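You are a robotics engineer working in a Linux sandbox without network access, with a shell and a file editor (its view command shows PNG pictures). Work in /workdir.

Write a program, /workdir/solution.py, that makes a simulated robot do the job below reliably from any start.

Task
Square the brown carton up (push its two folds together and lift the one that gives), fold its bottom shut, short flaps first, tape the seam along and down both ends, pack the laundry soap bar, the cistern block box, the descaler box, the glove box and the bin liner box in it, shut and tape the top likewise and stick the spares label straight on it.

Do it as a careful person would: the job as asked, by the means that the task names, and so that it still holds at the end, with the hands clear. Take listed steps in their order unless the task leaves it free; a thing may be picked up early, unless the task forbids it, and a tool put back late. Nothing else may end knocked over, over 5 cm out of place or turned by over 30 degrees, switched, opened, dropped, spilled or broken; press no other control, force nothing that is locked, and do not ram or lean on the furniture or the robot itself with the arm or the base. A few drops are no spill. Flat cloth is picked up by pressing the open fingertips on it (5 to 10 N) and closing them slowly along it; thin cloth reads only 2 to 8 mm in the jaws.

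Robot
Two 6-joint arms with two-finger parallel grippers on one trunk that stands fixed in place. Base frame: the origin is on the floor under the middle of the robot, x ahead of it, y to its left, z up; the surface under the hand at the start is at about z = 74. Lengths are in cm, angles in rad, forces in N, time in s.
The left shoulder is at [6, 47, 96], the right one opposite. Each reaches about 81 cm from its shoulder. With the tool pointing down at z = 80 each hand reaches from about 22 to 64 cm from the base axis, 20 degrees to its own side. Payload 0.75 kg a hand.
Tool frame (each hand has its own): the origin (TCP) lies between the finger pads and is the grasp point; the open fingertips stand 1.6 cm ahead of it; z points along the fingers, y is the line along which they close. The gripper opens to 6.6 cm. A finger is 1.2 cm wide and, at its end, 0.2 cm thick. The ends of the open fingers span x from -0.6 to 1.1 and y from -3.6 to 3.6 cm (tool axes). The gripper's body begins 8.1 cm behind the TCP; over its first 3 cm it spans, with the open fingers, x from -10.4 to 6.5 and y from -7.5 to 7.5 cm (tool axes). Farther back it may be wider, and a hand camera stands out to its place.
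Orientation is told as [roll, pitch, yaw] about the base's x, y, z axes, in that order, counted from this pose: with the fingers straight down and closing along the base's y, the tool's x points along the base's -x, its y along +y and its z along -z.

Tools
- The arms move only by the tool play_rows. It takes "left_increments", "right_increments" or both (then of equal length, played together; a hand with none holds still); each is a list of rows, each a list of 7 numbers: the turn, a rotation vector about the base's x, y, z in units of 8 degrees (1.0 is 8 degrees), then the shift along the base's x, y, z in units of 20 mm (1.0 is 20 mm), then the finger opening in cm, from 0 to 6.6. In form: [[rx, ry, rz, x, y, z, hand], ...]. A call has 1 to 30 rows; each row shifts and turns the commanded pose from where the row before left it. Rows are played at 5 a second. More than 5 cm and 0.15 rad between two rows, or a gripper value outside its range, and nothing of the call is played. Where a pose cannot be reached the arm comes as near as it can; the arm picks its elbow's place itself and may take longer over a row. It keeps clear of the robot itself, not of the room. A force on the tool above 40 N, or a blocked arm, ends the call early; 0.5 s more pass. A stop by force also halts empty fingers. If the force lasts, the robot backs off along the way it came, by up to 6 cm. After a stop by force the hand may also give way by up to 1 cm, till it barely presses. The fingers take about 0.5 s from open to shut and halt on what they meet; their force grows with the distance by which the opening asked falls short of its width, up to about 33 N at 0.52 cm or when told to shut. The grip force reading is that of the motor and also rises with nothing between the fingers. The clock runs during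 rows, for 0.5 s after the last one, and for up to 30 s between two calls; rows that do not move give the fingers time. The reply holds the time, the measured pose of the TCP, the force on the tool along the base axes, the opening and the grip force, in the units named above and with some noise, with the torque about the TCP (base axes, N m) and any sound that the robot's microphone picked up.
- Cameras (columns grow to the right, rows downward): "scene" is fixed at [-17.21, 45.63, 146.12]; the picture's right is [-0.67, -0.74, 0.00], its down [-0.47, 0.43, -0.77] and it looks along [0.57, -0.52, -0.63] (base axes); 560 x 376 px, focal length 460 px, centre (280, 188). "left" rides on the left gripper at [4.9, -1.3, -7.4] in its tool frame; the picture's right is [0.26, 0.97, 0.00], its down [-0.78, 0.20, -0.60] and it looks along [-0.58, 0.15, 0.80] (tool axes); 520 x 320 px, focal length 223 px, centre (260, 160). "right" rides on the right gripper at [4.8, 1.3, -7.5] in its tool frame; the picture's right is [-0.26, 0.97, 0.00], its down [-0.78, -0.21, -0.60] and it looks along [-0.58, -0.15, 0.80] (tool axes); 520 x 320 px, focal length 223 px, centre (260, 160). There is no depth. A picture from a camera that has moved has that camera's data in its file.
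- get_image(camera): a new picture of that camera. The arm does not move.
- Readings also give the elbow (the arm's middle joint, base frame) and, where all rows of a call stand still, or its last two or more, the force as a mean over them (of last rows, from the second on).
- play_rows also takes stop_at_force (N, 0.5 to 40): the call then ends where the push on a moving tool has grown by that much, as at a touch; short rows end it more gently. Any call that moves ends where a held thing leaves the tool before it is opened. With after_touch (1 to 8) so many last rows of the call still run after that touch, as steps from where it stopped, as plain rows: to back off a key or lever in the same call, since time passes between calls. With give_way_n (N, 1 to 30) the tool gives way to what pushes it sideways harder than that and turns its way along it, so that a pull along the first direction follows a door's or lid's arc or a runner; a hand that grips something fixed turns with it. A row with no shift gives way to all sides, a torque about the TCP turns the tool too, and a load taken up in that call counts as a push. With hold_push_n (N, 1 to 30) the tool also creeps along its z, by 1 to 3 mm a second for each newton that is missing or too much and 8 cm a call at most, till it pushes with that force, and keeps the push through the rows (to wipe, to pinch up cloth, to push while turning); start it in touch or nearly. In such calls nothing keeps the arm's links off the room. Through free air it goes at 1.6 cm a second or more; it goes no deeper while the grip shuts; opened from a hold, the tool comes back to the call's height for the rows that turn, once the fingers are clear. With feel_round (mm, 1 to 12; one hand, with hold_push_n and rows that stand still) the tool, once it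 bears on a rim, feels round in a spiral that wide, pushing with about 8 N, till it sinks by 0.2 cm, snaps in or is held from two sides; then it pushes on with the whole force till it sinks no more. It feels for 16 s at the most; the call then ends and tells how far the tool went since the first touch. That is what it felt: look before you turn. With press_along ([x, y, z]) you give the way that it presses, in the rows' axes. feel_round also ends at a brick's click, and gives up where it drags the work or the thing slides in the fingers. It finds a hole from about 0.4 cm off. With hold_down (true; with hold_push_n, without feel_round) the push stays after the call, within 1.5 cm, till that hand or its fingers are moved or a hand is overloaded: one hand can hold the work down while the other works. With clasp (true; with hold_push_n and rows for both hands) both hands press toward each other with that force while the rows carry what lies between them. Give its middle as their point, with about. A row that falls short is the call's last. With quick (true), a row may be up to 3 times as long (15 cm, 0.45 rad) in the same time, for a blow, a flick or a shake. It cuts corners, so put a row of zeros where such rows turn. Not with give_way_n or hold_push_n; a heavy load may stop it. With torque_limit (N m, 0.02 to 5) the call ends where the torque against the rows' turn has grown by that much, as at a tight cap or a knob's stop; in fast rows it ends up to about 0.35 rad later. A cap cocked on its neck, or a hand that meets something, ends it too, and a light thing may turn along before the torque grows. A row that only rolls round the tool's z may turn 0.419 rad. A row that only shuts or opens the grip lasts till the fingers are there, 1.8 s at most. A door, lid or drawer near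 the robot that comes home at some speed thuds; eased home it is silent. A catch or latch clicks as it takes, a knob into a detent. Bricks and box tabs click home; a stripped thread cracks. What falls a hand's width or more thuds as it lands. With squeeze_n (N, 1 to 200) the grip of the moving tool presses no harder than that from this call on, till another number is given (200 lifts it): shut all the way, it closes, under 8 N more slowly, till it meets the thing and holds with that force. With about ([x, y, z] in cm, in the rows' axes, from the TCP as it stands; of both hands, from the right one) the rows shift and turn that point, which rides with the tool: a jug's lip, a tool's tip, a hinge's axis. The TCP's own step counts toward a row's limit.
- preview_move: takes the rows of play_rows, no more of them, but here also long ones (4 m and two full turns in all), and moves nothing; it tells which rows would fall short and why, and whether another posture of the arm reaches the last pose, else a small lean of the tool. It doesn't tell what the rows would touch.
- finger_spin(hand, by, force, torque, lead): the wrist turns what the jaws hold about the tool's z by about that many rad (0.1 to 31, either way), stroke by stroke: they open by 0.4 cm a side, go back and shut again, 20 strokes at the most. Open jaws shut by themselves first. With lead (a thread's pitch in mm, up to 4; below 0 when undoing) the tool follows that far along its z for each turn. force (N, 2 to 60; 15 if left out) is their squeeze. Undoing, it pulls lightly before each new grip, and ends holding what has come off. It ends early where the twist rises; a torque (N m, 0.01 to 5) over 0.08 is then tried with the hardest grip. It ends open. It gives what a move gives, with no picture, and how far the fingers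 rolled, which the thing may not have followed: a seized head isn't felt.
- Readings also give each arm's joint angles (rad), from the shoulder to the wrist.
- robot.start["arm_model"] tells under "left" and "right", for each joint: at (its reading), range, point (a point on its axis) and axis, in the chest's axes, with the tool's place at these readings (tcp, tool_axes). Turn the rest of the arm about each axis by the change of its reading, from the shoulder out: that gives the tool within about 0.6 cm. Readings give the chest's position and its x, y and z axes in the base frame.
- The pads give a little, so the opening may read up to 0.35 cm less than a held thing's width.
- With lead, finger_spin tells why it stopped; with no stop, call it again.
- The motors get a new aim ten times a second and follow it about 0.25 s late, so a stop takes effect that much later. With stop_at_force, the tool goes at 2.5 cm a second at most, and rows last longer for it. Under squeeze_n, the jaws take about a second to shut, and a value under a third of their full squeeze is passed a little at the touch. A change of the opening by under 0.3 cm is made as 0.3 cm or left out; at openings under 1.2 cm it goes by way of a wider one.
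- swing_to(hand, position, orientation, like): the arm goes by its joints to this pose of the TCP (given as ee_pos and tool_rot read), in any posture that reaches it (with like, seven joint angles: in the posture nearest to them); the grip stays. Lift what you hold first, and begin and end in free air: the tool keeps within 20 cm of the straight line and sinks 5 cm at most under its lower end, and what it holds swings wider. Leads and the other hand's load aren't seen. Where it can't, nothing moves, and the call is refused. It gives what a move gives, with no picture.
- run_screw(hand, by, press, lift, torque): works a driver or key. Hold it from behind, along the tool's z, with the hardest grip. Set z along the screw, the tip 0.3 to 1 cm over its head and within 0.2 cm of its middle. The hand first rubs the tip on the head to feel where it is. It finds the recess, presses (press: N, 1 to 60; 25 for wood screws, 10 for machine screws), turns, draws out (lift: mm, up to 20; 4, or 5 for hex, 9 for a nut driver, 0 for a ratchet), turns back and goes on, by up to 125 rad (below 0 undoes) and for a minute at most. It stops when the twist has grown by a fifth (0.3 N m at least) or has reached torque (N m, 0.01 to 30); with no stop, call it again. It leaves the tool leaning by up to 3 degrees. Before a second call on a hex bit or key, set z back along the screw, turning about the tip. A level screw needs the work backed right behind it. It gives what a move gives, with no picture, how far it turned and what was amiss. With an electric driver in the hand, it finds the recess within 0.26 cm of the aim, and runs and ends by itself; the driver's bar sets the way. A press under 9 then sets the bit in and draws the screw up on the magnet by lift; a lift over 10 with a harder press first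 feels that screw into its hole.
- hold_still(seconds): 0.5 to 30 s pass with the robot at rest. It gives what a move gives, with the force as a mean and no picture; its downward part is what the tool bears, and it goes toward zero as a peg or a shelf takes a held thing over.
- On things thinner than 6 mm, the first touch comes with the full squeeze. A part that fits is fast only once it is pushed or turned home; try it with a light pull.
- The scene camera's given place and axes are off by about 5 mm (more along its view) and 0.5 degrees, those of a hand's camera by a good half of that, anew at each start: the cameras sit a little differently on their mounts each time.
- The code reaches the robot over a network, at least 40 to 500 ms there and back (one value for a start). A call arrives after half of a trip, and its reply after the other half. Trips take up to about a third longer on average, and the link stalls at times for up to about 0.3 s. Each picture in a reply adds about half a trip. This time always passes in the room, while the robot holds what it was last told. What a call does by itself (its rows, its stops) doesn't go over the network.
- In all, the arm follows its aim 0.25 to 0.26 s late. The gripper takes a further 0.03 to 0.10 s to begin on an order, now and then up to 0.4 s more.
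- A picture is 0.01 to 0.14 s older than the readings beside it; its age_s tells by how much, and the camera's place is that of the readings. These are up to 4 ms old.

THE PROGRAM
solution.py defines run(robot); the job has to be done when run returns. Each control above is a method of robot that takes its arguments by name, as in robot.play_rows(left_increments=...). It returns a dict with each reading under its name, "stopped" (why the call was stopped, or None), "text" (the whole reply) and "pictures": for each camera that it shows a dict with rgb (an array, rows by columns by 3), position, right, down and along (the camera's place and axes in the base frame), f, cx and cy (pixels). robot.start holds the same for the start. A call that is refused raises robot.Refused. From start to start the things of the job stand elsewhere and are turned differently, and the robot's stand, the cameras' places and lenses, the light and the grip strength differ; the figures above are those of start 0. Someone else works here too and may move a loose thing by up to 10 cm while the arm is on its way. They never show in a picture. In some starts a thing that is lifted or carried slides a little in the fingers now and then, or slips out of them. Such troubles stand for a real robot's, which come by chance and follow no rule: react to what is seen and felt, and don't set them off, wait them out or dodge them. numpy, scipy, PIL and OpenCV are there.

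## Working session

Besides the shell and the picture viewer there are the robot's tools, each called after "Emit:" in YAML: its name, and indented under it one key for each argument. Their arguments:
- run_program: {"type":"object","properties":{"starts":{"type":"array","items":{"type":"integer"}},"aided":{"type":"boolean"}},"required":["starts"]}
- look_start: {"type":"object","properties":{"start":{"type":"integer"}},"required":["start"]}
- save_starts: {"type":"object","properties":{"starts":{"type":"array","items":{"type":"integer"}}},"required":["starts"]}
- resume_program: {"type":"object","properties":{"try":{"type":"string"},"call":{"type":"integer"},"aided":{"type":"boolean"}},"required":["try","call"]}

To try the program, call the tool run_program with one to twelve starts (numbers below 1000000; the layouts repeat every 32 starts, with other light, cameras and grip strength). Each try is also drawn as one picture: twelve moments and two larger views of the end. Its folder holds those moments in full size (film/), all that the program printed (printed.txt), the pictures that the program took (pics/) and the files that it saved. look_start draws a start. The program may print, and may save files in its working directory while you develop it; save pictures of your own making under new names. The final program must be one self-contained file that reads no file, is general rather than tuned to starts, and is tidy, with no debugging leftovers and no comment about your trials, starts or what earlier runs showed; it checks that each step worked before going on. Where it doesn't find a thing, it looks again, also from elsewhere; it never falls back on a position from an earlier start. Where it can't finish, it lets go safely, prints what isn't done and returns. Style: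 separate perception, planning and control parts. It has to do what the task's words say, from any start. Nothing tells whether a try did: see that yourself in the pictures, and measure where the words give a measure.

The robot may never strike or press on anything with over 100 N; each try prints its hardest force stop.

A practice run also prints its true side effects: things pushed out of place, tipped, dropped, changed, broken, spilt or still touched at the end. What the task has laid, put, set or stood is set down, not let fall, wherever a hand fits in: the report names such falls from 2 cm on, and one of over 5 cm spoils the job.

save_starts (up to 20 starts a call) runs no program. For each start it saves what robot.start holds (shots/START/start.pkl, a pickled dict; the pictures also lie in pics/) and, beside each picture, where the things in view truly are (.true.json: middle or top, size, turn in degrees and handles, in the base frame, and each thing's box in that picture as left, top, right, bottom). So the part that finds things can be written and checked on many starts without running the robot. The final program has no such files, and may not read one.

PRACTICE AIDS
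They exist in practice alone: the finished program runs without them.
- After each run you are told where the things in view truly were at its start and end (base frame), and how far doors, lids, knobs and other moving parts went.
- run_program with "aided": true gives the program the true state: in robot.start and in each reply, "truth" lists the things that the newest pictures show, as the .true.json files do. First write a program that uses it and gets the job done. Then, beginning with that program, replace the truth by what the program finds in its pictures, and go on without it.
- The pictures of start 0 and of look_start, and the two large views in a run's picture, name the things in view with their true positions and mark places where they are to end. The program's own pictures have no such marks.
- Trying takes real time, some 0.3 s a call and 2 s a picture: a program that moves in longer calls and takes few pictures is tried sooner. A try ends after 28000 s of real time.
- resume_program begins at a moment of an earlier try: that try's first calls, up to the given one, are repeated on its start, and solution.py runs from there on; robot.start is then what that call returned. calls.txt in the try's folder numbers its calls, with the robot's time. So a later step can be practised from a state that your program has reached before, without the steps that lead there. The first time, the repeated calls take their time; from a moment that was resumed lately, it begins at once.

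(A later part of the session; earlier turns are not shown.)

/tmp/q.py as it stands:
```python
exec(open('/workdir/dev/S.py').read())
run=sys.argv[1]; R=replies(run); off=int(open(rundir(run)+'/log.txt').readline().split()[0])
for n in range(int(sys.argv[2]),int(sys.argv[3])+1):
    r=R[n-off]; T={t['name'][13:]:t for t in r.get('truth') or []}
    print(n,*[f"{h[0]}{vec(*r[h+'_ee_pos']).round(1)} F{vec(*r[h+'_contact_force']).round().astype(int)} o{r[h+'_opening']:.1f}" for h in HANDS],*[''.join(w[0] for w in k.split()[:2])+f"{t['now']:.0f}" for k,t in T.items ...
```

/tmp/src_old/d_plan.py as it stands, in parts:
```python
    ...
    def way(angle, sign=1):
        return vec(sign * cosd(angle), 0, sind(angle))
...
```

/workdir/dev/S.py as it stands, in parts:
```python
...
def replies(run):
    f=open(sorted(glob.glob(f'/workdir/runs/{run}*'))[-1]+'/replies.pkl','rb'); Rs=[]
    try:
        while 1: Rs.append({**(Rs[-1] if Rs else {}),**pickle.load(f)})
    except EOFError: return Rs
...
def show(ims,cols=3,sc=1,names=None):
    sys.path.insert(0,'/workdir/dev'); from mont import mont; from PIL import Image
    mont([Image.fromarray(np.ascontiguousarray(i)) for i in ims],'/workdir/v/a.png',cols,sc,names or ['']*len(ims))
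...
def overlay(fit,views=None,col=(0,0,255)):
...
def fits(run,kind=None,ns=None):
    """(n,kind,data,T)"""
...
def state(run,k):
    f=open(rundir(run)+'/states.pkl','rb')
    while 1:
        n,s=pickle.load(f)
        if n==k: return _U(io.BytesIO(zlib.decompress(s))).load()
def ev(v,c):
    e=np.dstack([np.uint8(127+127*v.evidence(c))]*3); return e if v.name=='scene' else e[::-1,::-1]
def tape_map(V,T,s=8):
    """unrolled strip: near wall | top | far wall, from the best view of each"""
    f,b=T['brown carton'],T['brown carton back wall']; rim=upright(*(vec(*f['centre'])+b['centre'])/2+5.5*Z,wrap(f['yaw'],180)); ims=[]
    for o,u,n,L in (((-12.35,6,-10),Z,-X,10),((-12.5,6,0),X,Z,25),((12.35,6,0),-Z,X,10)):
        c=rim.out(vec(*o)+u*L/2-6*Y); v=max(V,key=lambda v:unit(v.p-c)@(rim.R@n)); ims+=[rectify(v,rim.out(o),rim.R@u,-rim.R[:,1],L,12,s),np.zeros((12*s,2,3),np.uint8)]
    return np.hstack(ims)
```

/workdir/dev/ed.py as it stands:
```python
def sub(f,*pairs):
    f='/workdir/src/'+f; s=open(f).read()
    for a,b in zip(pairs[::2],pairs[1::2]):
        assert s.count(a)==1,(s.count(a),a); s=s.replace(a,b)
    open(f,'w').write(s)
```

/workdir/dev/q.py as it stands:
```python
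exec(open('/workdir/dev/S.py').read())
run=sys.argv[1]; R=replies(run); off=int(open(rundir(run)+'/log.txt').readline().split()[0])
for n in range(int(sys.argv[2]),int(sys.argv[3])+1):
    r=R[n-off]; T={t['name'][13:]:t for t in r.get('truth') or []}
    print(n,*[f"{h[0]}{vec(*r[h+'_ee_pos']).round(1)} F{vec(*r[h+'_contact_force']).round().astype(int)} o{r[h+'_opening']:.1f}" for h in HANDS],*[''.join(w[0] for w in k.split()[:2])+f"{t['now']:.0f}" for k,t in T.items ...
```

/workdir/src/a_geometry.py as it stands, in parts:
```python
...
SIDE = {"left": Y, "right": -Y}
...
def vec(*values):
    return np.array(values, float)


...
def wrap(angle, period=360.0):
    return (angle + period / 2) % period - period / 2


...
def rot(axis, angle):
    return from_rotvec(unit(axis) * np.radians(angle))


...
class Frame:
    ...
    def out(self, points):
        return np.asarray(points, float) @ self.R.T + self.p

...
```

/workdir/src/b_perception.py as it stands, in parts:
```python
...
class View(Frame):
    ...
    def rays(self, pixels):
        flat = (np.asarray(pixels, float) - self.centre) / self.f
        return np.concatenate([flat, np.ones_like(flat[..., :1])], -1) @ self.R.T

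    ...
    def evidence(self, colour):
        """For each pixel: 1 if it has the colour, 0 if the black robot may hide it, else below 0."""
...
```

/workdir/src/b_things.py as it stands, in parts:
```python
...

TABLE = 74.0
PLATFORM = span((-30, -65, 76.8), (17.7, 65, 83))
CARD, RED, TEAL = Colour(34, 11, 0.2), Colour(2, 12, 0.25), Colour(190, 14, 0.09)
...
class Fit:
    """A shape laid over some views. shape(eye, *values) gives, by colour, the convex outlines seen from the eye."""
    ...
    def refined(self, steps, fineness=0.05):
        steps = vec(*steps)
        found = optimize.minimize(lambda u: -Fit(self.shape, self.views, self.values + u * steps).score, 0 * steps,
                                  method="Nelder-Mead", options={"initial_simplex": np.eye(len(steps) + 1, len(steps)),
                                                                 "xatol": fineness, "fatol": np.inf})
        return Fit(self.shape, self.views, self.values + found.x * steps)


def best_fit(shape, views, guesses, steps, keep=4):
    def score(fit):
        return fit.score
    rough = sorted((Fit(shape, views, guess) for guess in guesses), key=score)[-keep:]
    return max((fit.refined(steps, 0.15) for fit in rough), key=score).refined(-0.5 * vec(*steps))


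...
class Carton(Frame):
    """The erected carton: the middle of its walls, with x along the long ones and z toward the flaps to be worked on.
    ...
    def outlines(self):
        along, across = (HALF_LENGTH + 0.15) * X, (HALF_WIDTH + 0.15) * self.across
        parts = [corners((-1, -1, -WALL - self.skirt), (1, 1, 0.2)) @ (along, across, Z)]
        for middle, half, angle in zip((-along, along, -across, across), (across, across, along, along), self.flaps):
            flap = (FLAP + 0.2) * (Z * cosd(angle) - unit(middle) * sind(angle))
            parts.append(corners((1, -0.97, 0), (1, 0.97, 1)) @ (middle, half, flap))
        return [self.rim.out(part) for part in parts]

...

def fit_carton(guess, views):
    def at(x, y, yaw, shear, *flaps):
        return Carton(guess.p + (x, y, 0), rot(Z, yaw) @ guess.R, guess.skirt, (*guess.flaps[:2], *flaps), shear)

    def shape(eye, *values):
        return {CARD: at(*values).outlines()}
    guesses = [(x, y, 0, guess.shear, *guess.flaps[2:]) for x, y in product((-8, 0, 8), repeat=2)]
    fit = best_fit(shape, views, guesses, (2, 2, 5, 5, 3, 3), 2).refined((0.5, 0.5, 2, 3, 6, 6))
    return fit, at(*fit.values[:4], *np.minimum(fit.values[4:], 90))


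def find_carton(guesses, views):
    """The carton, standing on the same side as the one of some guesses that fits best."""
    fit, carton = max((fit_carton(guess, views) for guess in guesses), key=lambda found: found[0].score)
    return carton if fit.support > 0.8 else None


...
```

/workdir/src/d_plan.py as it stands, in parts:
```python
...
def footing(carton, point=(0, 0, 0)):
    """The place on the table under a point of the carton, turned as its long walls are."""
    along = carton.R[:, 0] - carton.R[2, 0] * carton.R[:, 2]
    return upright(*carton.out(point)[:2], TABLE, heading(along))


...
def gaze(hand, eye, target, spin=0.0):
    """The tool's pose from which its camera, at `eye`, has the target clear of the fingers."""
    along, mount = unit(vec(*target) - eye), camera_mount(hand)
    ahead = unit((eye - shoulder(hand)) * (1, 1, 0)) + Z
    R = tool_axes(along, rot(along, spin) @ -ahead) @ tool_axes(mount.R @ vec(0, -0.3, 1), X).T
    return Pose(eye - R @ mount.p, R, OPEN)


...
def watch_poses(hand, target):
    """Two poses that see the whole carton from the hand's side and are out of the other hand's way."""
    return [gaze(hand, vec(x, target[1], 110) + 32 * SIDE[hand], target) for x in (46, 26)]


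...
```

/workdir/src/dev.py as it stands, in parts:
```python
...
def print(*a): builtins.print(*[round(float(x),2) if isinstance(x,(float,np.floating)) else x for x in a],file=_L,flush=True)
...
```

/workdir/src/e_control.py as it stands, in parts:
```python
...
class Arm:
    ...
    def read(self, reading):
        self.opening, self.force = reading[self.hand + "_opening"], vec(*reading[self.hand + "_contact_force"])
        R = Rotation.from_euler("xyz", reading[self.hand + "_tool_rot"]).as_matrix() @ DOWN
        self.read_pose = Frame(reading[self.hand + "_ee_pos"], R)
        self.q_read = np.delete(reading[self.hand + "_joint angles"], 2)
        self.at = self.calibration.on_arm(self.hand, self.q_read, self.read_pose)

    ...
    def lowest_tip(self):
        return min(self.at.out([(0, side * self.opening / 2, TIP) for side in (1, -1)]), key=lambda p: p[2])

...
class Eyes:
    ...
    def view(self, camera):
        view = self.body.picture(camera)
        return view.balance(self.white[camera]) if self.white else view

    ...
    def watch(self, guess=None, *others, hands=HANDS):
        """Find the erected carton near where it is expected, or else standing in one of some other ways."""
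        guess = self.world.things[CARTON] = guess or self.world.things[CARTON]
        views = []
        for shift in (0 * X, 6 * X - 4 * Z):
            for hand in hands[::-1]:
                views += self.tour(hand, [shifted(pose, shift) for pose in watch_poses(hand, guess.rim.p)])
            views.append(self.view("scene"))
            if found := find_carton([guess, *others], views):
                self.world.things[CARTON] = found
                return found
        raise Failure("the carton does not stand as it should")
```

View /workdir/v/a.png

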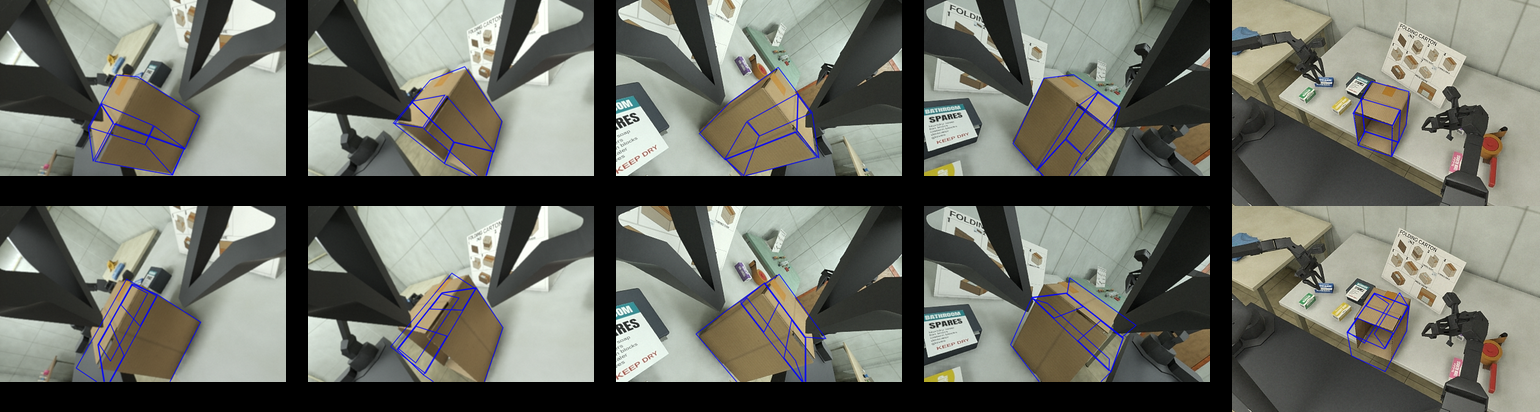

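```bash
cd /workdir; for s in 35 36; do echo == $s; grep -E "STEP|   c " runs/127_start$s/log.txt | sed 's/bb90 fb90 lb90 rb90/B/' | cut -c1-150 | head -40; done
```

```text
== 35
0 STEP 0
52 STEP 1
   c 118 3 (35.0 -15.6 91) sh-7 [0 0 4 1] e[-3.2 -0.5  0.1] y-90.0 lw84
118 STEP 2
   c 135 5 (35.9 -5.1 -1) sh-6 [ 0  0 -1  1] e[-1.  -0.2 -0.2] y-179.0 lw84
135 STEP 3
   c 151 5 (34.8 -5.5 -5) sh-3 [65  0  3  1] e[-0.9  0.  -0.2] y178.0 rb80 lw88
151 STEP 4
   c 167 5 (34.7 -5.2 -6) sh-4 [65 65  2  2] e[-0.9 -0.1 -0.2] y175.0 lb80 rb80 lw88
167 STEP 5
   c 182 5 (35.2 -6.6 0) sh-1 [65 65  2  1] e[-0.9 -0.1 -0.2] y-179.0 lb80 rb80 lw88
   c 200 3 (32.4 -6.3 2) sh18 [90 90  7 75] e[-3.8 -0.5 -0.2] y-179.0 fb90 lb90 rb90 ft3 lw88
   c 213 2 (32.8 -6.4 2) sh16 [90 90 90 72] e[-3.2 -0.3 -0.2] y-179.0 bb90 fb89 lb90 rb90 lw88
== 36
0 STEP 0
52 STEP 1
   c 249 3 (35.7 -24.6 91) sh-3 [0 0 2 8] e[-0.3 -0.1  0.1] y-89.0 lw87
249 STEP 2
   c 267 5 (37.4 -6.3 2) sh-12 [0 0 1 3] e[-0.2  0.2 -0.2] y-180.0 lw78
267 STEP 3
   c 282 5 (35.0 -7.1 1) sh-13 [ 0  0 -2  2] e[-0.3  0.1 -0.2] y-179.0 lw78
   c 298 5 (34.0 -8.7 -8) sh-2 [65  0  1  2] e[-0.4  0.3 -0.2] y172.0 rb80 lw88
298 STEP 4
   c 312 4 (34.1 -8.7 -8) sh-2 [65 65 -2  4] e[-0.4  0.3 -0.2] y171.0 lb81 rb80 lw88
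312 STEP 5
   c 327 5 (35.4 -6.7 1) sh-2 [65 65 -1  4] e[-0.3  0.4 -0.2] y-179.0 lb81 rb80 lw88
   c 345 3 (35.4 -6.1 2) sh-2 [90 90  3 88] e[-0.3  0.3 -0.2] y-179.0 fb90 lb90 rb90 ft3 lw88
   c 361 3 (35.3 -6.6 -0) sh-1 [90 90 87 90] e[-0.2  0.3 -0.2] y179.0 bb90 fb89 lb90 rb90 lw88
418 STEP 6
   c 440 5 (35.3 -6.5 -1) sh-1 [90 90 89 90] e[-0.2  0.2 -0.2] y179.0 B lw88
446 STEP 7
   c 465 5 (41.2 -6.6 -0) sh1 [0 0 0 3] e[-0.2  0.4  0.1] y-91.0 B lw88
465 STEP 8
   c 482 5 (32.6 -6.6 -3) sh1 [ 0  0 -2  4] e[-0.3  0.3 -0. ] y-3.0 B lw88
482 STEP 9
   c 494 5 (32.6 -6.6 -3) sh1 [ 0  0 -2  4] e[-0.3  0.3 -0. ] y-3.0 B lw88
526 STEP 10
   c 538 5 (32.6 -6.6 -3) sh1 [ 0  0 -3  4] e[-0.3  0.3 -0. ] y-3.0 B lw88
560 STEP 11
   c 572 5 (32.7 -6.7 -3) sh1 [ 0  0 -2  5] e[-0.2  0.3 -0. ] y-3.0 B lw88
595 STEP 12
   c 607 5 (32.8 -6.9 -4) sh1 [ 0  0 -2  4] e[-0.3  0.3 -0. ] y-4.0 B lw88
627 STEP 13
   c 639 5 (32.8 -6.9 -4) sh2 [ 0  0 -2  3] e[-0.3  0.3 -0. ] y-4.0 B lw88
660 STEP 14
   c 675 5 (40.3 -6.2 -1) sh2 [ 0  0 -1  3] e[-0.1  0.3 -0. ] y-1.0 B lw88
   c 691 5 (40.4 -5.9 -2) sh3 [65  0 -1  4] e[-0.2  0.4 -0. ] y-1.0 B lt76 lw88
691 STEP 15
   c 707 5 (40.7 -6.3 -1) sh2 [65 65 -1  4] e[-0.2  0.4 -0. ] y-1.0 B lt76 rt77 lw88
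707 STEP 16
   c 725 3 (40.8 -5.9 -3) sh0 [90 90 -1 90] e[-0.   0.4 -0. ] y-3.0 B ft90 lt90 rt90 lw88
   c 741 3 (40.8 -6.0 -2) sh1 [90 90 90 90] e[ 0.   0.3 -0. ] y-3.0 B bt90 ft89 lt90 rt90 lw88
   c 798 5 (40.7 -5.9 -2) sh2 [90 90 82 90] e[-0.1  0.4 -0. ] y-3.0 B bt53 ft53 lt89 rt89 lw88
   c 810 3 (40.7 -5.5 -4) sh1 [90 90 53 90] e[ 0.   0.4 -0. ] y-4.0 B bt53 ft90 lt90 rt90 lw88
```

```bash
cd /workdir; export OMP_NUM_THREADS=1; cat > /tmp/a.py <<'E'
exec(open('/workdir/dev/S.py').read())
ims=[];E=[]
for n,k,(V,o,G),T in fits('127_*start35','carton',[118,200,213]):
    f,c=fit_carton(G[0],V); print(n,len(V),f.score,f.support,f.values)
    ims+=overlay(f); E+=[ev(v,CARD) for v in V]
show(ims[:4]+E[:4]+ims[4:]+E[4:],4,0.65)
E
python3 /tmp/a.py
```

```text
118 3 69468.625 0.9818383531248716 [-3.03 -1.58  0.6  -6.86  3.74  0.62]
200 3 63001.96 0.9939173686074624 [-2.8   0.34  1.23 18.4   6.67 75.48]
213 2 34580.984 0.9937052853419112 [ 0.35 -0.12  0.77 15.77 95.5  72.14]
```

View /workdir/v/a.png

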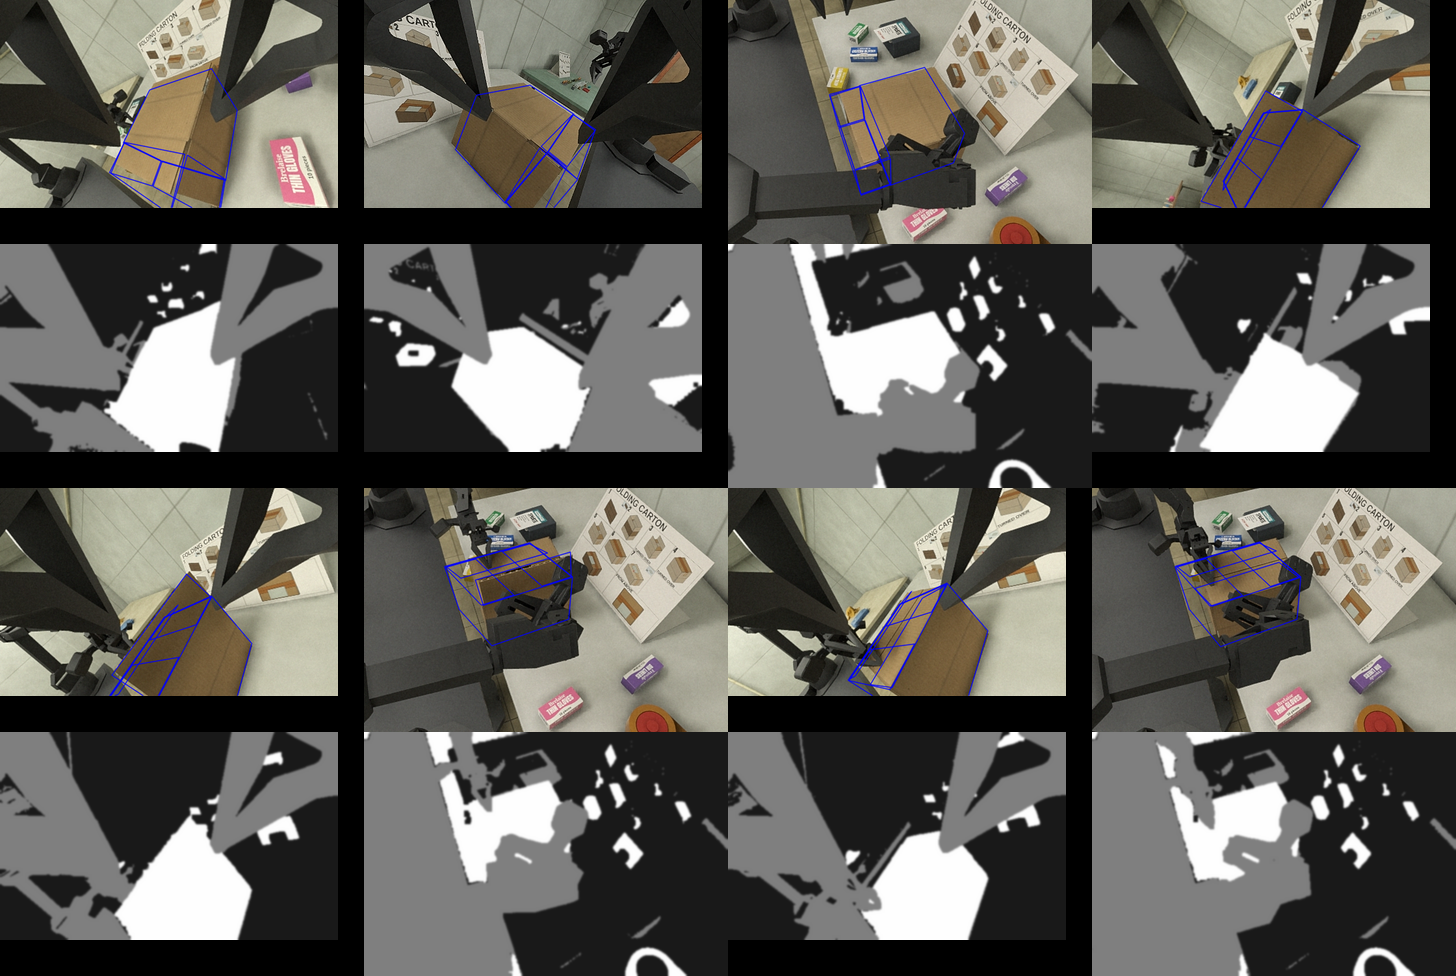

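```bash
cd /workdir; export OMP_NUM_THREADS=1; cat > /tmp/e.py <<'E'
from ed import sub
sub('b_things.py','''def fit_carton(guess, views):
    def at(x, y, yaw, shear, *flaps):
        return Carton(guess.p + (x, y, 0), rot(Z, yaw) @ guess.R, guess.skirt, (*guess.flaps[:2], *flaps), shear)

    def shape(eye, *values):
        return {CARD: at(*values).outlines()}
    guesses = [(x, y, 0, guess.shear, *guess.flaps[2:]) for x, y in product((-8, 0, 8), repeat=2)]
    fit = best_fit(shape, views, guesses, (2, 2, 5, 5, 3, 3), 2).refined((0.5, 0.5, 2, 3, 6, 6))
    return fit, at(*fit.values[:4], *np.minimum(fit.values[4:], 90))


def find_carton(guesses, views):
    """The carton, standing on the same side as the one of some guesses that fits best."""
    fit, carton = max((fit_carton(guess, views) for guess in guesses), key=lambda found: found[0].score)
    return carton if fit.support > 0.8 else None
''','''def varied(carton, x, y, yaw, shear, *long_flaps):
    """The carton moved, sheared and with its long flaps turned. Any flap that is folded in keeps it nearly square."""
    play = 3 if carton.skirt < 1 or carton.flaps[0] else 40
    flaps = (*carton.flaps[:2], *np.minimum(long_flaps or carton.flaps[2:], 90))
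    return Carton(carton.p + (x, y, 0), rot(Z, yaw) @ carton.R, carton.skirt, flaps, np.clip(shear, -play, play))


def floor_ignored(view):
    """The wooden floor, which shows before the table's near edge, looks like card."""
    pixels = np.dstack(np.indices(view.rgb.shape[:2])[::-1])
    past_edge = view.rays(pixels) @ np.cross(vec(NEAR_EDGE, 0, TABLE) - view.p, Y) > 0
    other = copy(view)
    other.known = {CARD: np.minimum(view.evidence(CARD), past_edge)}
    return other


def find_carton(guesses, views):
    """The carton, standing on the same side as the one of some guesses that fits best."""
    def rough(guess):
        places = [(x, y, 0, guess.shear) for x, y in product((-8, 0, 8), repeat=2)]
        return best_fit(lambda eye, *values: {CARD: varied(guess, *values).outlines()}, views, places, (2, 2, 5, 5), 2)
    views = [floor_ignored(view) for view in views]
    fit, guess = max(((rough(guess), guess) for guess in guesses), key=lambda pair: pair[0].score)
    fit = Fit(fit.shape, views, (*fit.values, *guess.flaps[2:])).refined((0.5, 0.5, 2, 3, -6, -6))
    return varied(guess, *fit.values) if fit.support > 0.8 else None
''','TABLE = 74.0\n','TABLE, NEAR_EDGE = 74.0, 25.0\n')
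E
PYTHONPATH=dev python3 /tmp/e.py
cat > dev/ct.py <<'E'
exec(open('/workdir/dev/S.py').read())
def ctrue(T):
    g=lambda n:T.get('brown carton'+n); P=[p for p in ((g(''),g(' back wall')),(g(' left wall'),g(' right wall'))) if None not in p]
    a,b=max(P,key=lambda p:min(p[0]['n'],p[1]['n'])); return (vec(*a['centre'])+b['centre'])/2
for run in sys.argv[1:]:
    E=[]
    for n,k,(V,o,G),T in fits(run,'carton'):
        if o is None or (len(E)>3 and o.skirt<.2 and not o.flaps[0] and len(G)==1): continue
        t=time.time(); c=find_carton(G,V); t0=ctrue(T)
        if c is None: print(run,n,'none'); continue
        ye=lambda c:wrap(footing(c).yaw-T['brown carton']['yaw'],90)
        E.append([*(o.p-t0)[:2],ye(o),*(c.p-t0)[:2],ye(c)])
        if np.abs(np.array(E[-1])/(1,1,3,1,1,3)).max()>0.75 or c.R[2]@G[0].R[2]<.5: print('  ',n,len(V),np.round(E[-1],1),round(c.shear),c.flaps.round(),'WRONG'*bool(c.R[2]@G[0].R[2]<.5))
    print(run,len(E),'median',np.median(E,0).round(2),'sd',np.std(E,0).round(2),flush=True)
E
(python3 dev/ct.py 127_*start3{2,5,6,7} > /tmp/o1 2>&1 & python3 dev/ct.py 127_*start4{0,1,3,6} > /tmp/o2 2>&1; wait); cat /tmp/o1 /tmp/o2
```

```text
127_*start32 14 median [ 0.04  0.18 -0.42  0.14  0.18 -0.37] sd [0.08 0.08 0.6  0.09 0.14 0.61]
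   118 3 [-3.2 -0.5  0.6 -0.7 -0.6 -0.2] -8 [ 0.  0.  3. -2.] 
   135 5 [-1.  -0.2 -1.7 -0.7 -0.2 -0.2] -6 [ 0.  0. -1.  0.] 
   151 5 [-0.9  0.  -2.6 -0.7 -0.  -1.1] -2 [65.  0. -2.  1.] 
   167 5 [-0.9 -0.1 -0.9 -0.6 -0.  -1.2] -1 [65. 65.  1.  1.] 
   182 5 [-0.9 -0.1 -0.5 -0.6 -0.1 -0.4] -2 [65. 65.  0.  0.] 
   200 3 [-3.8 -0.5  0.7 -0.7  0.  -0. ] -2 [90. 90.  8. 85.] 
   213 2 [-3.2 -0.3  1.5 -1.2  0.1  0.4] 3 [90. 90. 90. 84.] 
127_*start35 7 median [-0.95 -0.18 -0.51 -0.69 -0.03 -0.2 ] sd [1.24 0.18 1.34 0.19 0.21 0.54]
127_*start36 21 median [-0.19  0.35  0.36 -0.09  0.35  0.69] sd [0.12 0.12 0.51 0.19 0.17 0.75]
   134 5 [-1.  -0.4 -0.1 -0.5 -0.3 -0.2] -5 [ 0.  0.  0. -0.] 
   151 5 [-0.8 -0.3 -0.4 -0.6 -0.3  1.4] -7 [ 0.  0.  4. -2.] 
   167 5 [-0.8 -0.  -0.6 -0.6 -0.  -0. ] -3 [65.  0.  4. -0.] 
   183 5 [-0.8  0.  -0.8 -0.8 -0.1  0.3] -3 [65. 65.  1.  2.] 
   198 5 [-0.8 -0.1 -0.  -0.6 -0.1  0.4] -3 [65. 65.  2.  1.] 
   232 3 [-1.  -0.1  0.9 -0.8 -0.1  1. ] -3 [90. 90. 89. 89.] 
   302 5 [-1.  -0.2 -1.4 -0.6 -0.2 -0.4] -3 [90. 90. 88. 90.] 
127_*start37 17 median [-0.69 -0.06 -0.2  -0.57 -0.05 -0.01] sd [0.15 0.11 0.54 0.09 0.11 0.62]
127_*start40 18 median [0.23 0.01 0.06 0.27 0.   0.23] sd [0.1  0.12 0.49 0.1  0.1  0.33]
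127_*start41 12 median [-0.39  0.24 -0.24 -0.31  0.28 -0.3 ] sd [0.07 0.09 0.65 0.09 0.12 0.67]
127_*start43 16 median [ 0.05 -0.05  0.14  0.1  -0.03  0.55] sd [0.11 0.11 0.49 0.09 0.13 0.5 ]
   285 5 [-6.3 -0.2 -1.5 -0.4  0.3  2.6] 0 [0. 0. 3. 3.] 
   300 5 [-6.4 -0.2 -0.6 -6.1 -0.3  0.8] 3 [90. 90. 37. 88.] 
   320 5 [-1.3 -0.2  2.2 -0.2 -0.  -0.3] 3 [90. 90. 90. 87.] WRONG
   350 5 [ 0.1 -0.1 -0.3  0.2 -0.2 -0.3] 2 [90. 90. 90. 90.] WRONG
   380 5 [ 0.2 -0.1 -0.3  0.3 -0.1 -0.1] 1 [90. 90. 87. 90.] WRONG
127_*start46 14 median [-0.18 -0.12  0.33 -0.06 -0.11  0.15] sd [2.16 0.1  0.9  1.58 0.16 0.79]
```

```bash
cd /workdir; export OMP_NUM_THREADS=1; cat > /tmp/e.py <<'E'
from ed import sub
sub('d_plan.py','''    """Two poses that see the whole carton from the hand's side and are out of the other hand's way."""
    return [gaze(hand, vec(x, target[1], 110) + 32 * SIDE[hand], target) for x in (46, 26)]''','''    """Poses that see the whole carton from the hand's side and are out of the other hand's way."""
    return [gaze(hand, vec(x, target[1], 110) + 32 * SIDE[hand], target) for x in (46, 26, 40, 32)]''')
sub('e_control.py','for pose in watch_poses(hand, guess.rim.p)])','for pose in watch_poses(hand, guess.rim.p)], 2)')
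E
PYTHONPATH=dev python3 /tmp/e.py; tail -32 runs/127_start45/log.txt | cut -c1-220; ls runs/127_start45
```

```text
110 stand_up
110 carry
   c 127 5 (35.0 -6.4 1) sh-3 [ 0  0  1 -1] e[-0.2  0.2 -0.2] y-179.0 lw86
127 STEP 3
127 fold_short_flap bottom -1 140
   c 143 5 (35.3 -6.4 1) sh-1 [65  0  2  0] e[-0.2  0.2 -0.2] y-179.0 rb73 lw88
143 STEP 4
143 fold_short_flap bottom 1 140
   c 159 5 (36.1 -6.5 1) sh-2 [65 65  2  1] e[-0.2  0.2 -0.2] y-180.0 lb76 rb73 lw88
159 STEP 5
159 shut_and_tape bottom 78
159 shut_long_flaps
   c 177 3 (35.2 -4.9 10) sh-2 [90 90  9 90] e[-0.3  0.2 -0.3] y-171.0 fb90 lb90 rb90 ft3 lw88
   c 194 3 (35.3 -5.4 6) sh-3 [90 90 90 90] e[-0.  -0.1 -0.2] y-175.0 bb90 fb89 lb90 rb90 ft3 lw88
194 tape_seam 78
194 take_gun
194 settle_gun
   r 225 14.8 0  [14.9  0.2 -3.9] [14.5 -0.4 -3.9]
   r 226 13.5 1  [13.6 -0.2 -0.5] [13.6  0.4 -0.8]
   r 227 16 0  [16.1 -0.2  3.3] [16.3 -0.1  3. ]
   r 230 14.8 0 snap [14.7  0.1 -3.4] [14.8 -0.8 -3.4]
   r 231 13.5 2  [13.5 -1.2  0.2] [13.6 -1.1 -0.2]
   r 233 1 4  [0.6 0.1 1.7] [0.2 1.2 1.6]
   r 236 -10.4 5  [-10.9  -0.2   1.6] [-10.8   1.    1.1]
   r 239 -14.3 0  [-14.4   0.2   0. ] [-14.    1.   -0.5]
   r 240 -13.5 2  [-13.3  -0.5  -4. ] [-14.3   1.3  -5.4]
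   r 242 -18 -1 snap [-17.7  -0.5   8.8] [-18.7   1.7   7.4]
246 STEP 6
246 lay_gun
   c 268 5 (28.3 40.9 -19) sh-17 [90 90 89 75] e[-1.7 -0.9 -0.6] y6.0 bb90 fb90 lb90 rb90 lw88
268 STEP 7
EXC Failure('the left arm finds no way to where it has to go') [('run', 2426), ('attempt', 2273), ('tip_over', 2050), ('travel', 1714)]
calls.txt
film
film.png
fits.pkl
log.txt
pics
printed.txt
replies.pkl
solution.py
states.pkl
```

```bash
cd /workdir; export OMP_NUM_THREADS=1; python3 dev/q.py 127_*start45 238 258; sed -n 238,258p runs/127_start45/calls.txt | cut -c1-60; ls runs/127_start45/film
```

```text
238 l[26.3  0.2 94.1] F[-1 -3 12] o0.0 r[  8.   -8.  105.2] F[ 1 -1  0] o2.2 rb90 fb90 bb90 lb90 ft2 [13.4, -7.8, 105.4]
239 l[26.3  0.2 94.1] F[ 0 -2 13] o0.0 r[ 2.9 -8.5 99.7] F[-1  0  0] o2.2 rb90 fb90 bb90 lb90 ft2 [8.4, -8.1, 100.8]
240 l[26.6  0.3 94.1] F[-1  0 12] o0.0 r[ 4.1 -8.5 96. ] F[ 1 -1  0] o2.2 rb90 fb90 bb90 lb90 ft3 [9.7, -8.2, 96.9]
241 l[26.6  0.3 94.1] F[-2 -1 11] o0.0 r[  0.7  -8.8 101.2] F[ -1   1 -12] o2.2 rb90 fb90 bb90 lb90 ft3 [6.2, -8.5, 101.9]
242 l[26.6  0.3 94.1] F[-2  0 11] o0.0 r[  0.2  -9.1 109.2] F[-1  2 -9] o2.2 rb90 fb90 bb90 lb90 ft3 [5.4, -8.8, 109.7]
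243 l[ 27.2   3.4 100.8] F[ 1 -2 -6] o0.0 r[  0.1  -9.1 109.3] F[ 0  1 -8] o2.2 rb90 fb90 bb90 lb90 [5.3, -8.8, 109.8]
244 l[ 34.7   6.3 103.9] F[ 2 -2 -5] o6.6 r[  0.1  -9.1 109.3] F[ -1   2 -10] o2.2 rb90 fb90 bb90 lb90 lw88 [5.3, -8.8, 109.8]
245 l[ 47.5  22.7 107.9] F[ 1  0 -5] o6.6 r[  0.1  -9.1 109.3] F[ 0  1 -9] o2.2 rb90 fb90 bb90 lb90 lw88 [5.3, -8.8, 109.8]
246 l[ 30.1  45.9 104.4] F[ 2 -2 -4] o6.6 r[  0.1  -9.1 109.3] F[ 0  2 -9] o2.2 bb90 rb90 fb90 lb90 lw88 [5.3, -8.8, 109.8]
247 l[ 30.1  45.9 104.4] F[ 1 -1 -3] o6.6 r[ 43.  -23.5 111.9] F[-6 -1 -5] o2.2 bb90 rb90 fb90 lb90 lw88 [45.6, -24.6, 109.2]
248 l[ 30.1  45.9 104.4] F[ 2 -2 -3] o6.6 r[ 50.5 -32.6 105.4] F[ 0  0 -5] o2.2 bb90 rb90 fb90 lb90 lw88 [51.0, -34.9, 101.9]
249 l[ 30.1  45.9 104.4] F[ 2 -1 -3] o6.6 r[ 51.5 -43.3 103. ] F[-2 -1 -6] o2.2 bb90 rb90 fb90 lb90 lw88 [50.2, -45.7, 99.1]
250 l[ 30.1  45.9 104.4] F[ 2  0 -3] o6.6 r[ 31.4 -61.2 114. ] F[ 3  0 -4] o2.2 bb90 rb90 fb90 lb90 lw88 [28.8, -62.6, 109.2]
251 l[ 30.1  45.9 104.4] F[ 2  0 -4] o6.6 r[ 39.9 -57.   98.8] F[-9  1 -6] o2.2 bb90 rb90 fb90 lb90 lw88 [41.5, -54.7, 95.3]
252 l[ 30.1  45.9 104.4] F[ 2  0 -4] o6.6 r[ 39.9 -57.   98.8] F[-9  1 -6] o2.2 bb90 rb90 fb90 lb90 lw88 [41.5, -54.7, 95.3]
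253 l[ 30.1  45.9 104.4] F[ 2  0 -4] o6.6 r[ 39.9 -57.   98.8] F[-9  1 -6] o2.2 bb90 rb90 fb90 lw88 [41.5, -54.7, 95.3]
254 l[ 30.1  45.9 104.4] F[ 2  0 -3] o6.6 r[ 40. -57.  94.] F[ 1  1 -2] o2.2 bb90 rb90 fb90 lw88 [41.7, -54.5, 90.7]
255 l[ 30.1  45.9 104.4] F[ 2  0 -3] o6.6 r[ 55.9 -52.3  76.9] F[-7  2  0] o2.2 bb90 rb90 fb90 lw88 [59.3, -50.3, 77.0]
256 l[ 30.1  45.9 104.4] F[ 2  0 -2] o6.6 r[ 56.1 -52.2  77. ] F[-4  0  1] o5.0 bb90 rb90 fb90 lw88 [59.3, -50.3, 76.9]
257 l[ 30.1  45.9 104.4] F[ 1  0 -3] o6.6 r[ 55.6 -52.2  84.4] F[ 1  0 -5] o5.0 bb90 rb90 fb90 lw88 [59.3, -50.3, 76.9]
258 l[ 30.1  45.9 104.4] F[ 3  0 -3] o6.6 r[ 54.9 -44.9  88.3] F[-7  1  0] o6.6 bb90 rb90 fb90 lw88 [59.3, -50.3, 76.9]
238 711.7 s play_rows
239 717.3 s play_rows
240 721.3 s play_rows
241 726.3 s play_rows
242 731.2 s play_rows
243 733.2 s play_rows
244 735.9 s play_rows
245 737.5 s swing_to
246 743.7 s play_rows
247 749.9 s play_rows
248 754.0 s play_rows
249 755.6 s swing_to
250 761.2 s play_rows
251 766.6 s play_rows
252 766.9 s get_image
253 767.3 s get_image
254 769.2 s play_rows
255 775.8 s play_rows
256 778.5 s play_rows
257 780.4 s play_rows
258 785.5 s play_rows
00_0s.png
01_43s.png
02_87s.png
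03_119s.png
04_186s.png
05_257s.png
06_359s.png
07_476s.png
08_617s.png
09_664s.png
10_767s.png
11_808s.png
```

View /workdir/runs/127_start45/film.png

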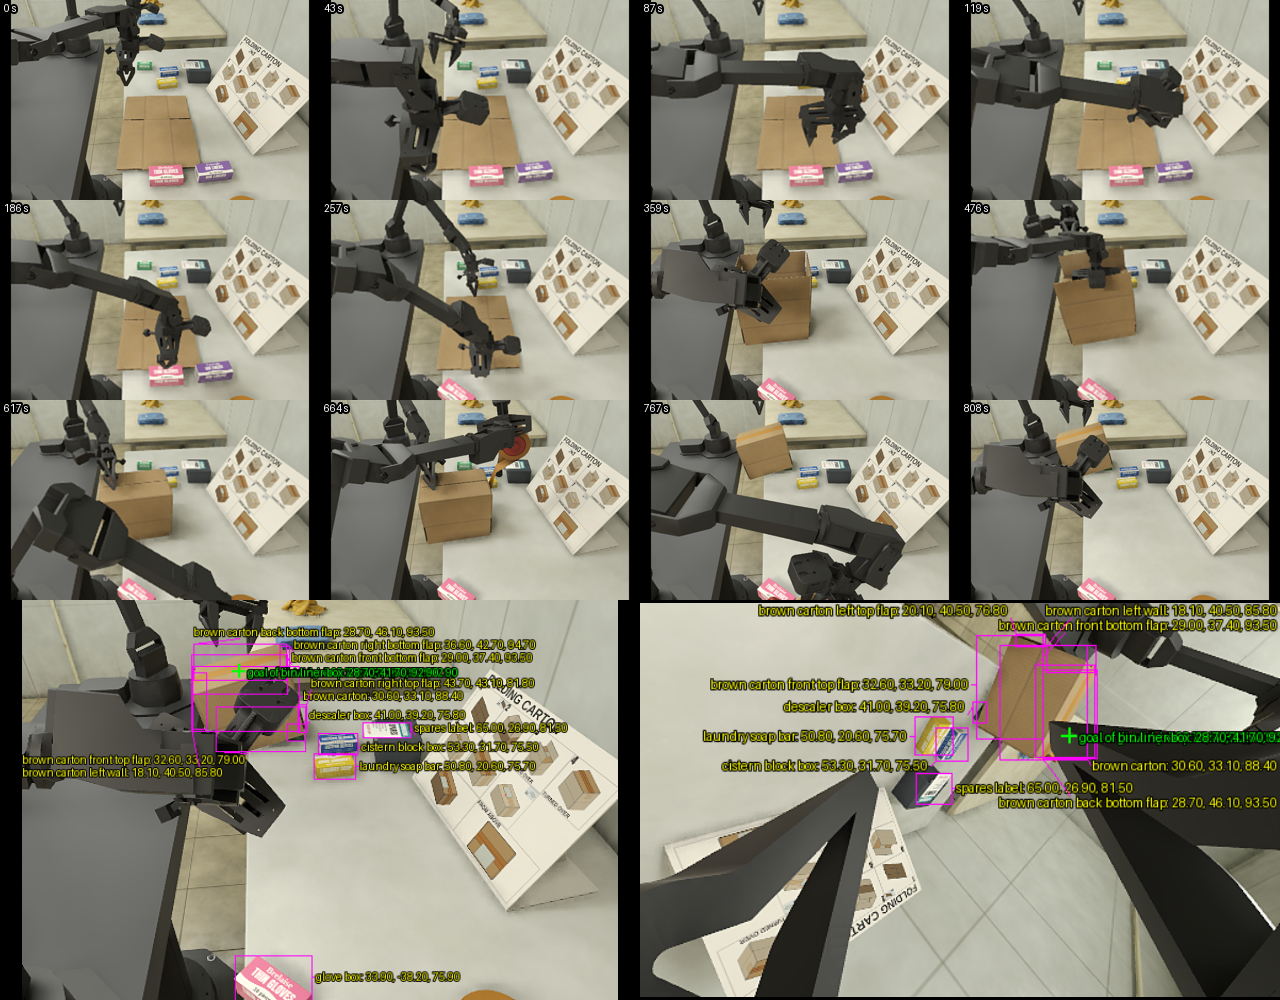

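```bash
cd /workdir; export OMP_NUM_THREADS=1; cat > /tmp/a.py <<'E'
exec(open('/workdir/dev/S.py').read())
R=replies('127_*start45')
for n in [194]+list(range(232,250)):
    r=R[n]; T={t['name']:t for t in r['truth']}
    print(n,vec(*r['left_ee_pos']).round(1),r['left_opening'],vec(*r['left_contact_force']).round(),[(T[k]['centre'],T[k]['yaw'],T[k]['tilt']) for k in ('brown carton',) if k in T],[T[k]['centre'] for k in ('brown carton back wall',) if k in T],[l for l in r['text'].split('\n') if 'heard' in l])
print([t['name'] for t in R[246]['truth']])
E
python3 /tmp/a.py; cat runs/127_start45/printed.txt | head
```

```text
194 [27.7 -8.8 97.1] 6.46 [ 2. -2.  8.] [([34.9, 3.3, 87.9], -175.0, 90)] [[35.8, -14.0, 87.9]] []
232 [27.8 -8.6 97.1] 6.46 [ 0. -4.  8.] [([34.9, 3.4, 87.9], -175.0, 90)] [[35.8, -13.9, 87.9]] ['heard: rip']
233 [27.8 -8.6 97.1] 6.46 [ 2. -4.  8.] [([34.9, 3.4, 87.9], -175.0, 90)] [[35.8, -13.9, 87.9]] ['heard: rip, rip, rip']
234 [26.9  0.4 94.2] 0.0 [ 2. -2. 11.] [([34.9, 3.4, 87.9], -175.0, 90)] [[35.8, -13.9, 87.9]] ['heard: rip']
235 [26.9  0.4 94.2] 0.0 [ 2. -3. 10.] [([34.9, 3.4, 87.9], -175.0, 90)] [[35.8, -13.9, 87.9]] ['heard: rip']
236 [26.3  0.1 94.2] 0.0 [-2. -2. 11.] [([34.5, 3.2, 88.1], -175.0, 90)] [[35.3, -14.2, 88.1]] ['heard: rip, rip, rip, rip']
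237 [26.3  0.1 94.2] 0.0 [-1. -3. 12.] [([34.5, 3.2, 88.1], -175.0, 90)] [[35.4, -14.1, 88.1]] []
238 [26.3  0.2 94.1] 0.0 [-1. -3. 12.] [([34.5, 3.2, 88.1], -175.0, 90)] [[35.4, -14.1, 88.1]] []
239 [26.3  0.2 94.1] 0.0 [ 0. -2. 13.] [([34.5, 3.2, 88.1], -175.0, 90)] [[35.4, -14.1, 88.1]] []
240 [26.6  0.3 94.1] 0.0 [-1. -0. 12.] [([34.0, 4.5, 88.1], -165.0, 89)] [[38.0, -12.4, 88.4]] ['heard: rip, rip']
241 [26.6  0.3 94.1] 0.0 [-2. -1. 11.] [([34.0, 4.5, 88.1], -165.0, 89)] [[38.0, -12.4, 88.4]] []
242 [26.6  0.3 94.1] 0.0 [-2.  0. 11.] [([34.0, 4.5, 88.1], -165.0, 89)] [[38.0, -12.4, 88.4]] ['heard: snap']
243 [ 27.2   3.4 100.8] 0.0 [ 1. -2. -6.] [([34.4, 8.1, 95.2], -165.0, 94)] [[38.6, -8.7, 93.9]] []
244 [ 34.7   6.3 103.9] 6.6 [ 2. -2. -5.] [([38.9, 13.9, 94.5], -144.0, 91)] [[48.7, -0.5, 94.3]] []
245 [ 47.5  22.7 107.9] 6.6 [ 1. -0. -5.] [([44.0, 28.9, 97.4], -94.0, 93)] [[61.2, 26.9, 96.6]] []
246 [ 30.1  45.9 104.4] 6.6 [ 2. -2. -4.] [([30.6, 33.1, 88.4], 6.0, 91)] [[29.3, 50.4, 88.2]] []
247 [ 30.1  45.9 104.4] 6.6 [ 1. -1. -3.] [([30.6, 33.1, 88.4], 6.0, 91)] [[29.3, 50.4, 88.2]] []
248 [ 30.1  45.9 104.4] 6.6 [ 2. -2. -3.] [([30.6, 33.1, 88.4], 6.0, 91)] [[29.3, 50.4, 88.2]] []
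249 [ 30.1  45.9 104.4] 6.6 [ 2. -1. -3.] [([30.6, 33.1, 88.4], 6.0, 91)] [[29.3, 50.4, 88.2]] []
['brown carton', 'laundry soap bar', 'brown carton inside', 'cistern block box', 'descaler box', 'glove box', 'spares label', 'red tape gun', 'brown carton back bottom flap', 'brown carton right bottom flap', 'brown carton front bottom flap', 'brown carton left bottom flap', 'brown carton back wall', 'brown carton right wall', 'brown carton left wall', 'brown carton back top flap']
```

```bash
cd /workdir; export OMP_NUM_THREADS=1; RUN='127_*start45' dev/v 3 0.9 -6:
```

```text
/workdir/runs/127_start45 6
```

View /workdir/v/a.png

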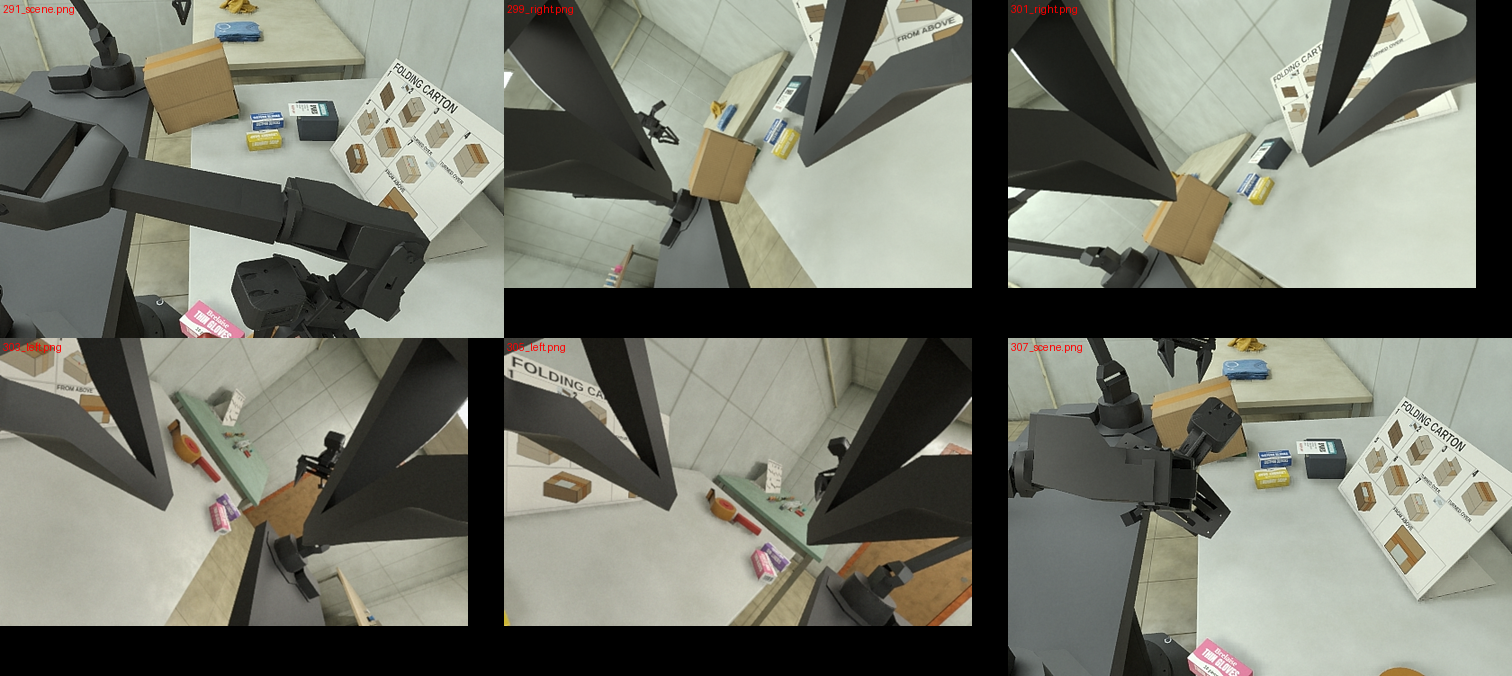

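```bash
cd /workdir; export OMP_NUM_THREADS=1; cat > /tmp/a.py <<'E'
exec(open('/workdir/dev/S.py').read())
import re
for d in sorted(glob.glob('runs/12[37]_*')):
    run=d[5:]; R=replies(run); L=open(d+'/log.txt').read().split('\n')
    for i,l in enumerate(L):
        if l.startswith('   r') and l.split()[2]=='-18':
            e=int(l.split()[1]); n=next(int(x.split()[1]) for x in L[i::-1] if x.startswith('   r') and x.split()[2]=='1')
            k=next(int(x.split()[0]) for x in L[i::-1] if 'tape_seam' in x); J,_=state(run,k); a=J.arm['left']; out=[]
            for m in (n,n+2,n+3,e-3,e-2,e,e+1):
                a.read(R[m]); T={t['name']:t for t in R[m]['truth']}; c=T['brown carton']; b=T['brown carton back wall']
                out.append(f"{(c['centre'][2]+b['centre'][2])/2%10:.2f}/{a.lowest_tip[2]-(c['centre'][2]+b['centre'][2])/2-5.3:.2f}/{a.force[2]:.0f}/{wrap(c['yaw'],180):.0f}")
            print(run[9:],*out)
E
python3 /tmp/a.py
```

```text
38 7.90/0.24/8/-1 7.90/0.14/10/-1 7.90/0.14/11/-1 7.90/0.14/12/-1 7.90/0.14/10/1 7.90/0.14/11/1 7.90/7.42/-5/1
38 9.50/0.24/8/-2 9.50/0.13/14/-2 9.50/0.13/14/-2 9.50/0.13/12/-2 9.50/0.13/12/-2 9.50/0.12/11/-2 9.50/7.11/-4/-3
39 7.90/0.37/10/2 7.90/0.27/12/2 7.90/0.27/12/2 7.90/0.27/12/2 7.90/0.24/12/2 7.90/0.23/12/2 7.90/7.31/-5/2
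39 9.50/0.30/11/-4 9.50/0.17/16/-4 9.50/0.17/16/-4 9.50/0.17/16/-4 9.50/0.17/16/-4 9.50/0.17/16/-4 9.50/6.83/-5/-4
51 7.90/0.15/9/0 7.90/0.04/13/0 7.90/0.04/14/0 7.90/0.04/14/0 7.90/0.04/14/1 7.90/0.03/12/1 7.90/7.02/-5/1
51 9.50/0.14/5/-1 9.50/0.04/11/-1 9.50/0.04/11/-1 9.50/0.05/10/-1 9.50/0.05/12/-1 9.50/0.05/11/-1 9.50/7.18/-4/-1
58 7.90/0.21/9/-3 7.90/0.13/11/-3 7.90/0.13/10/-3 7.90/0.13/11/-3 7.90/0.13/10/-3 7.90/0.13/11/-3 7.90/7.51/-4/-3
58 9.50/0.24/7/-2 9.50/0.15/11/-2 9.50/0.15/11/-2 9.50/0.15/10/-2 9.50/0.16/9/-2 9.50/0.16/9/-2 9.50/7.38/-3/-2
32 7.90/0.24/9/-4 7.90/0.15/11/-4 7.90/0.15/11/-4 7.90/0.16/10/-4 7.90/0.15/11/-3 7.90/0.15/11/-3 7.90/7.42/-6/-3Traceback (most recent call last):
  File "/tmp/a.py", line 10, in <module>
    a.read(R[m]); T={t['name']:t for t in R[m]['truth']}; c=T['brown carton']; b=T['brown carton back wall']
                                                                                 ~^^^^^^^^^^^^^^^^^^^^^^^^^^
KeyError: 'brown carton back wall'
```

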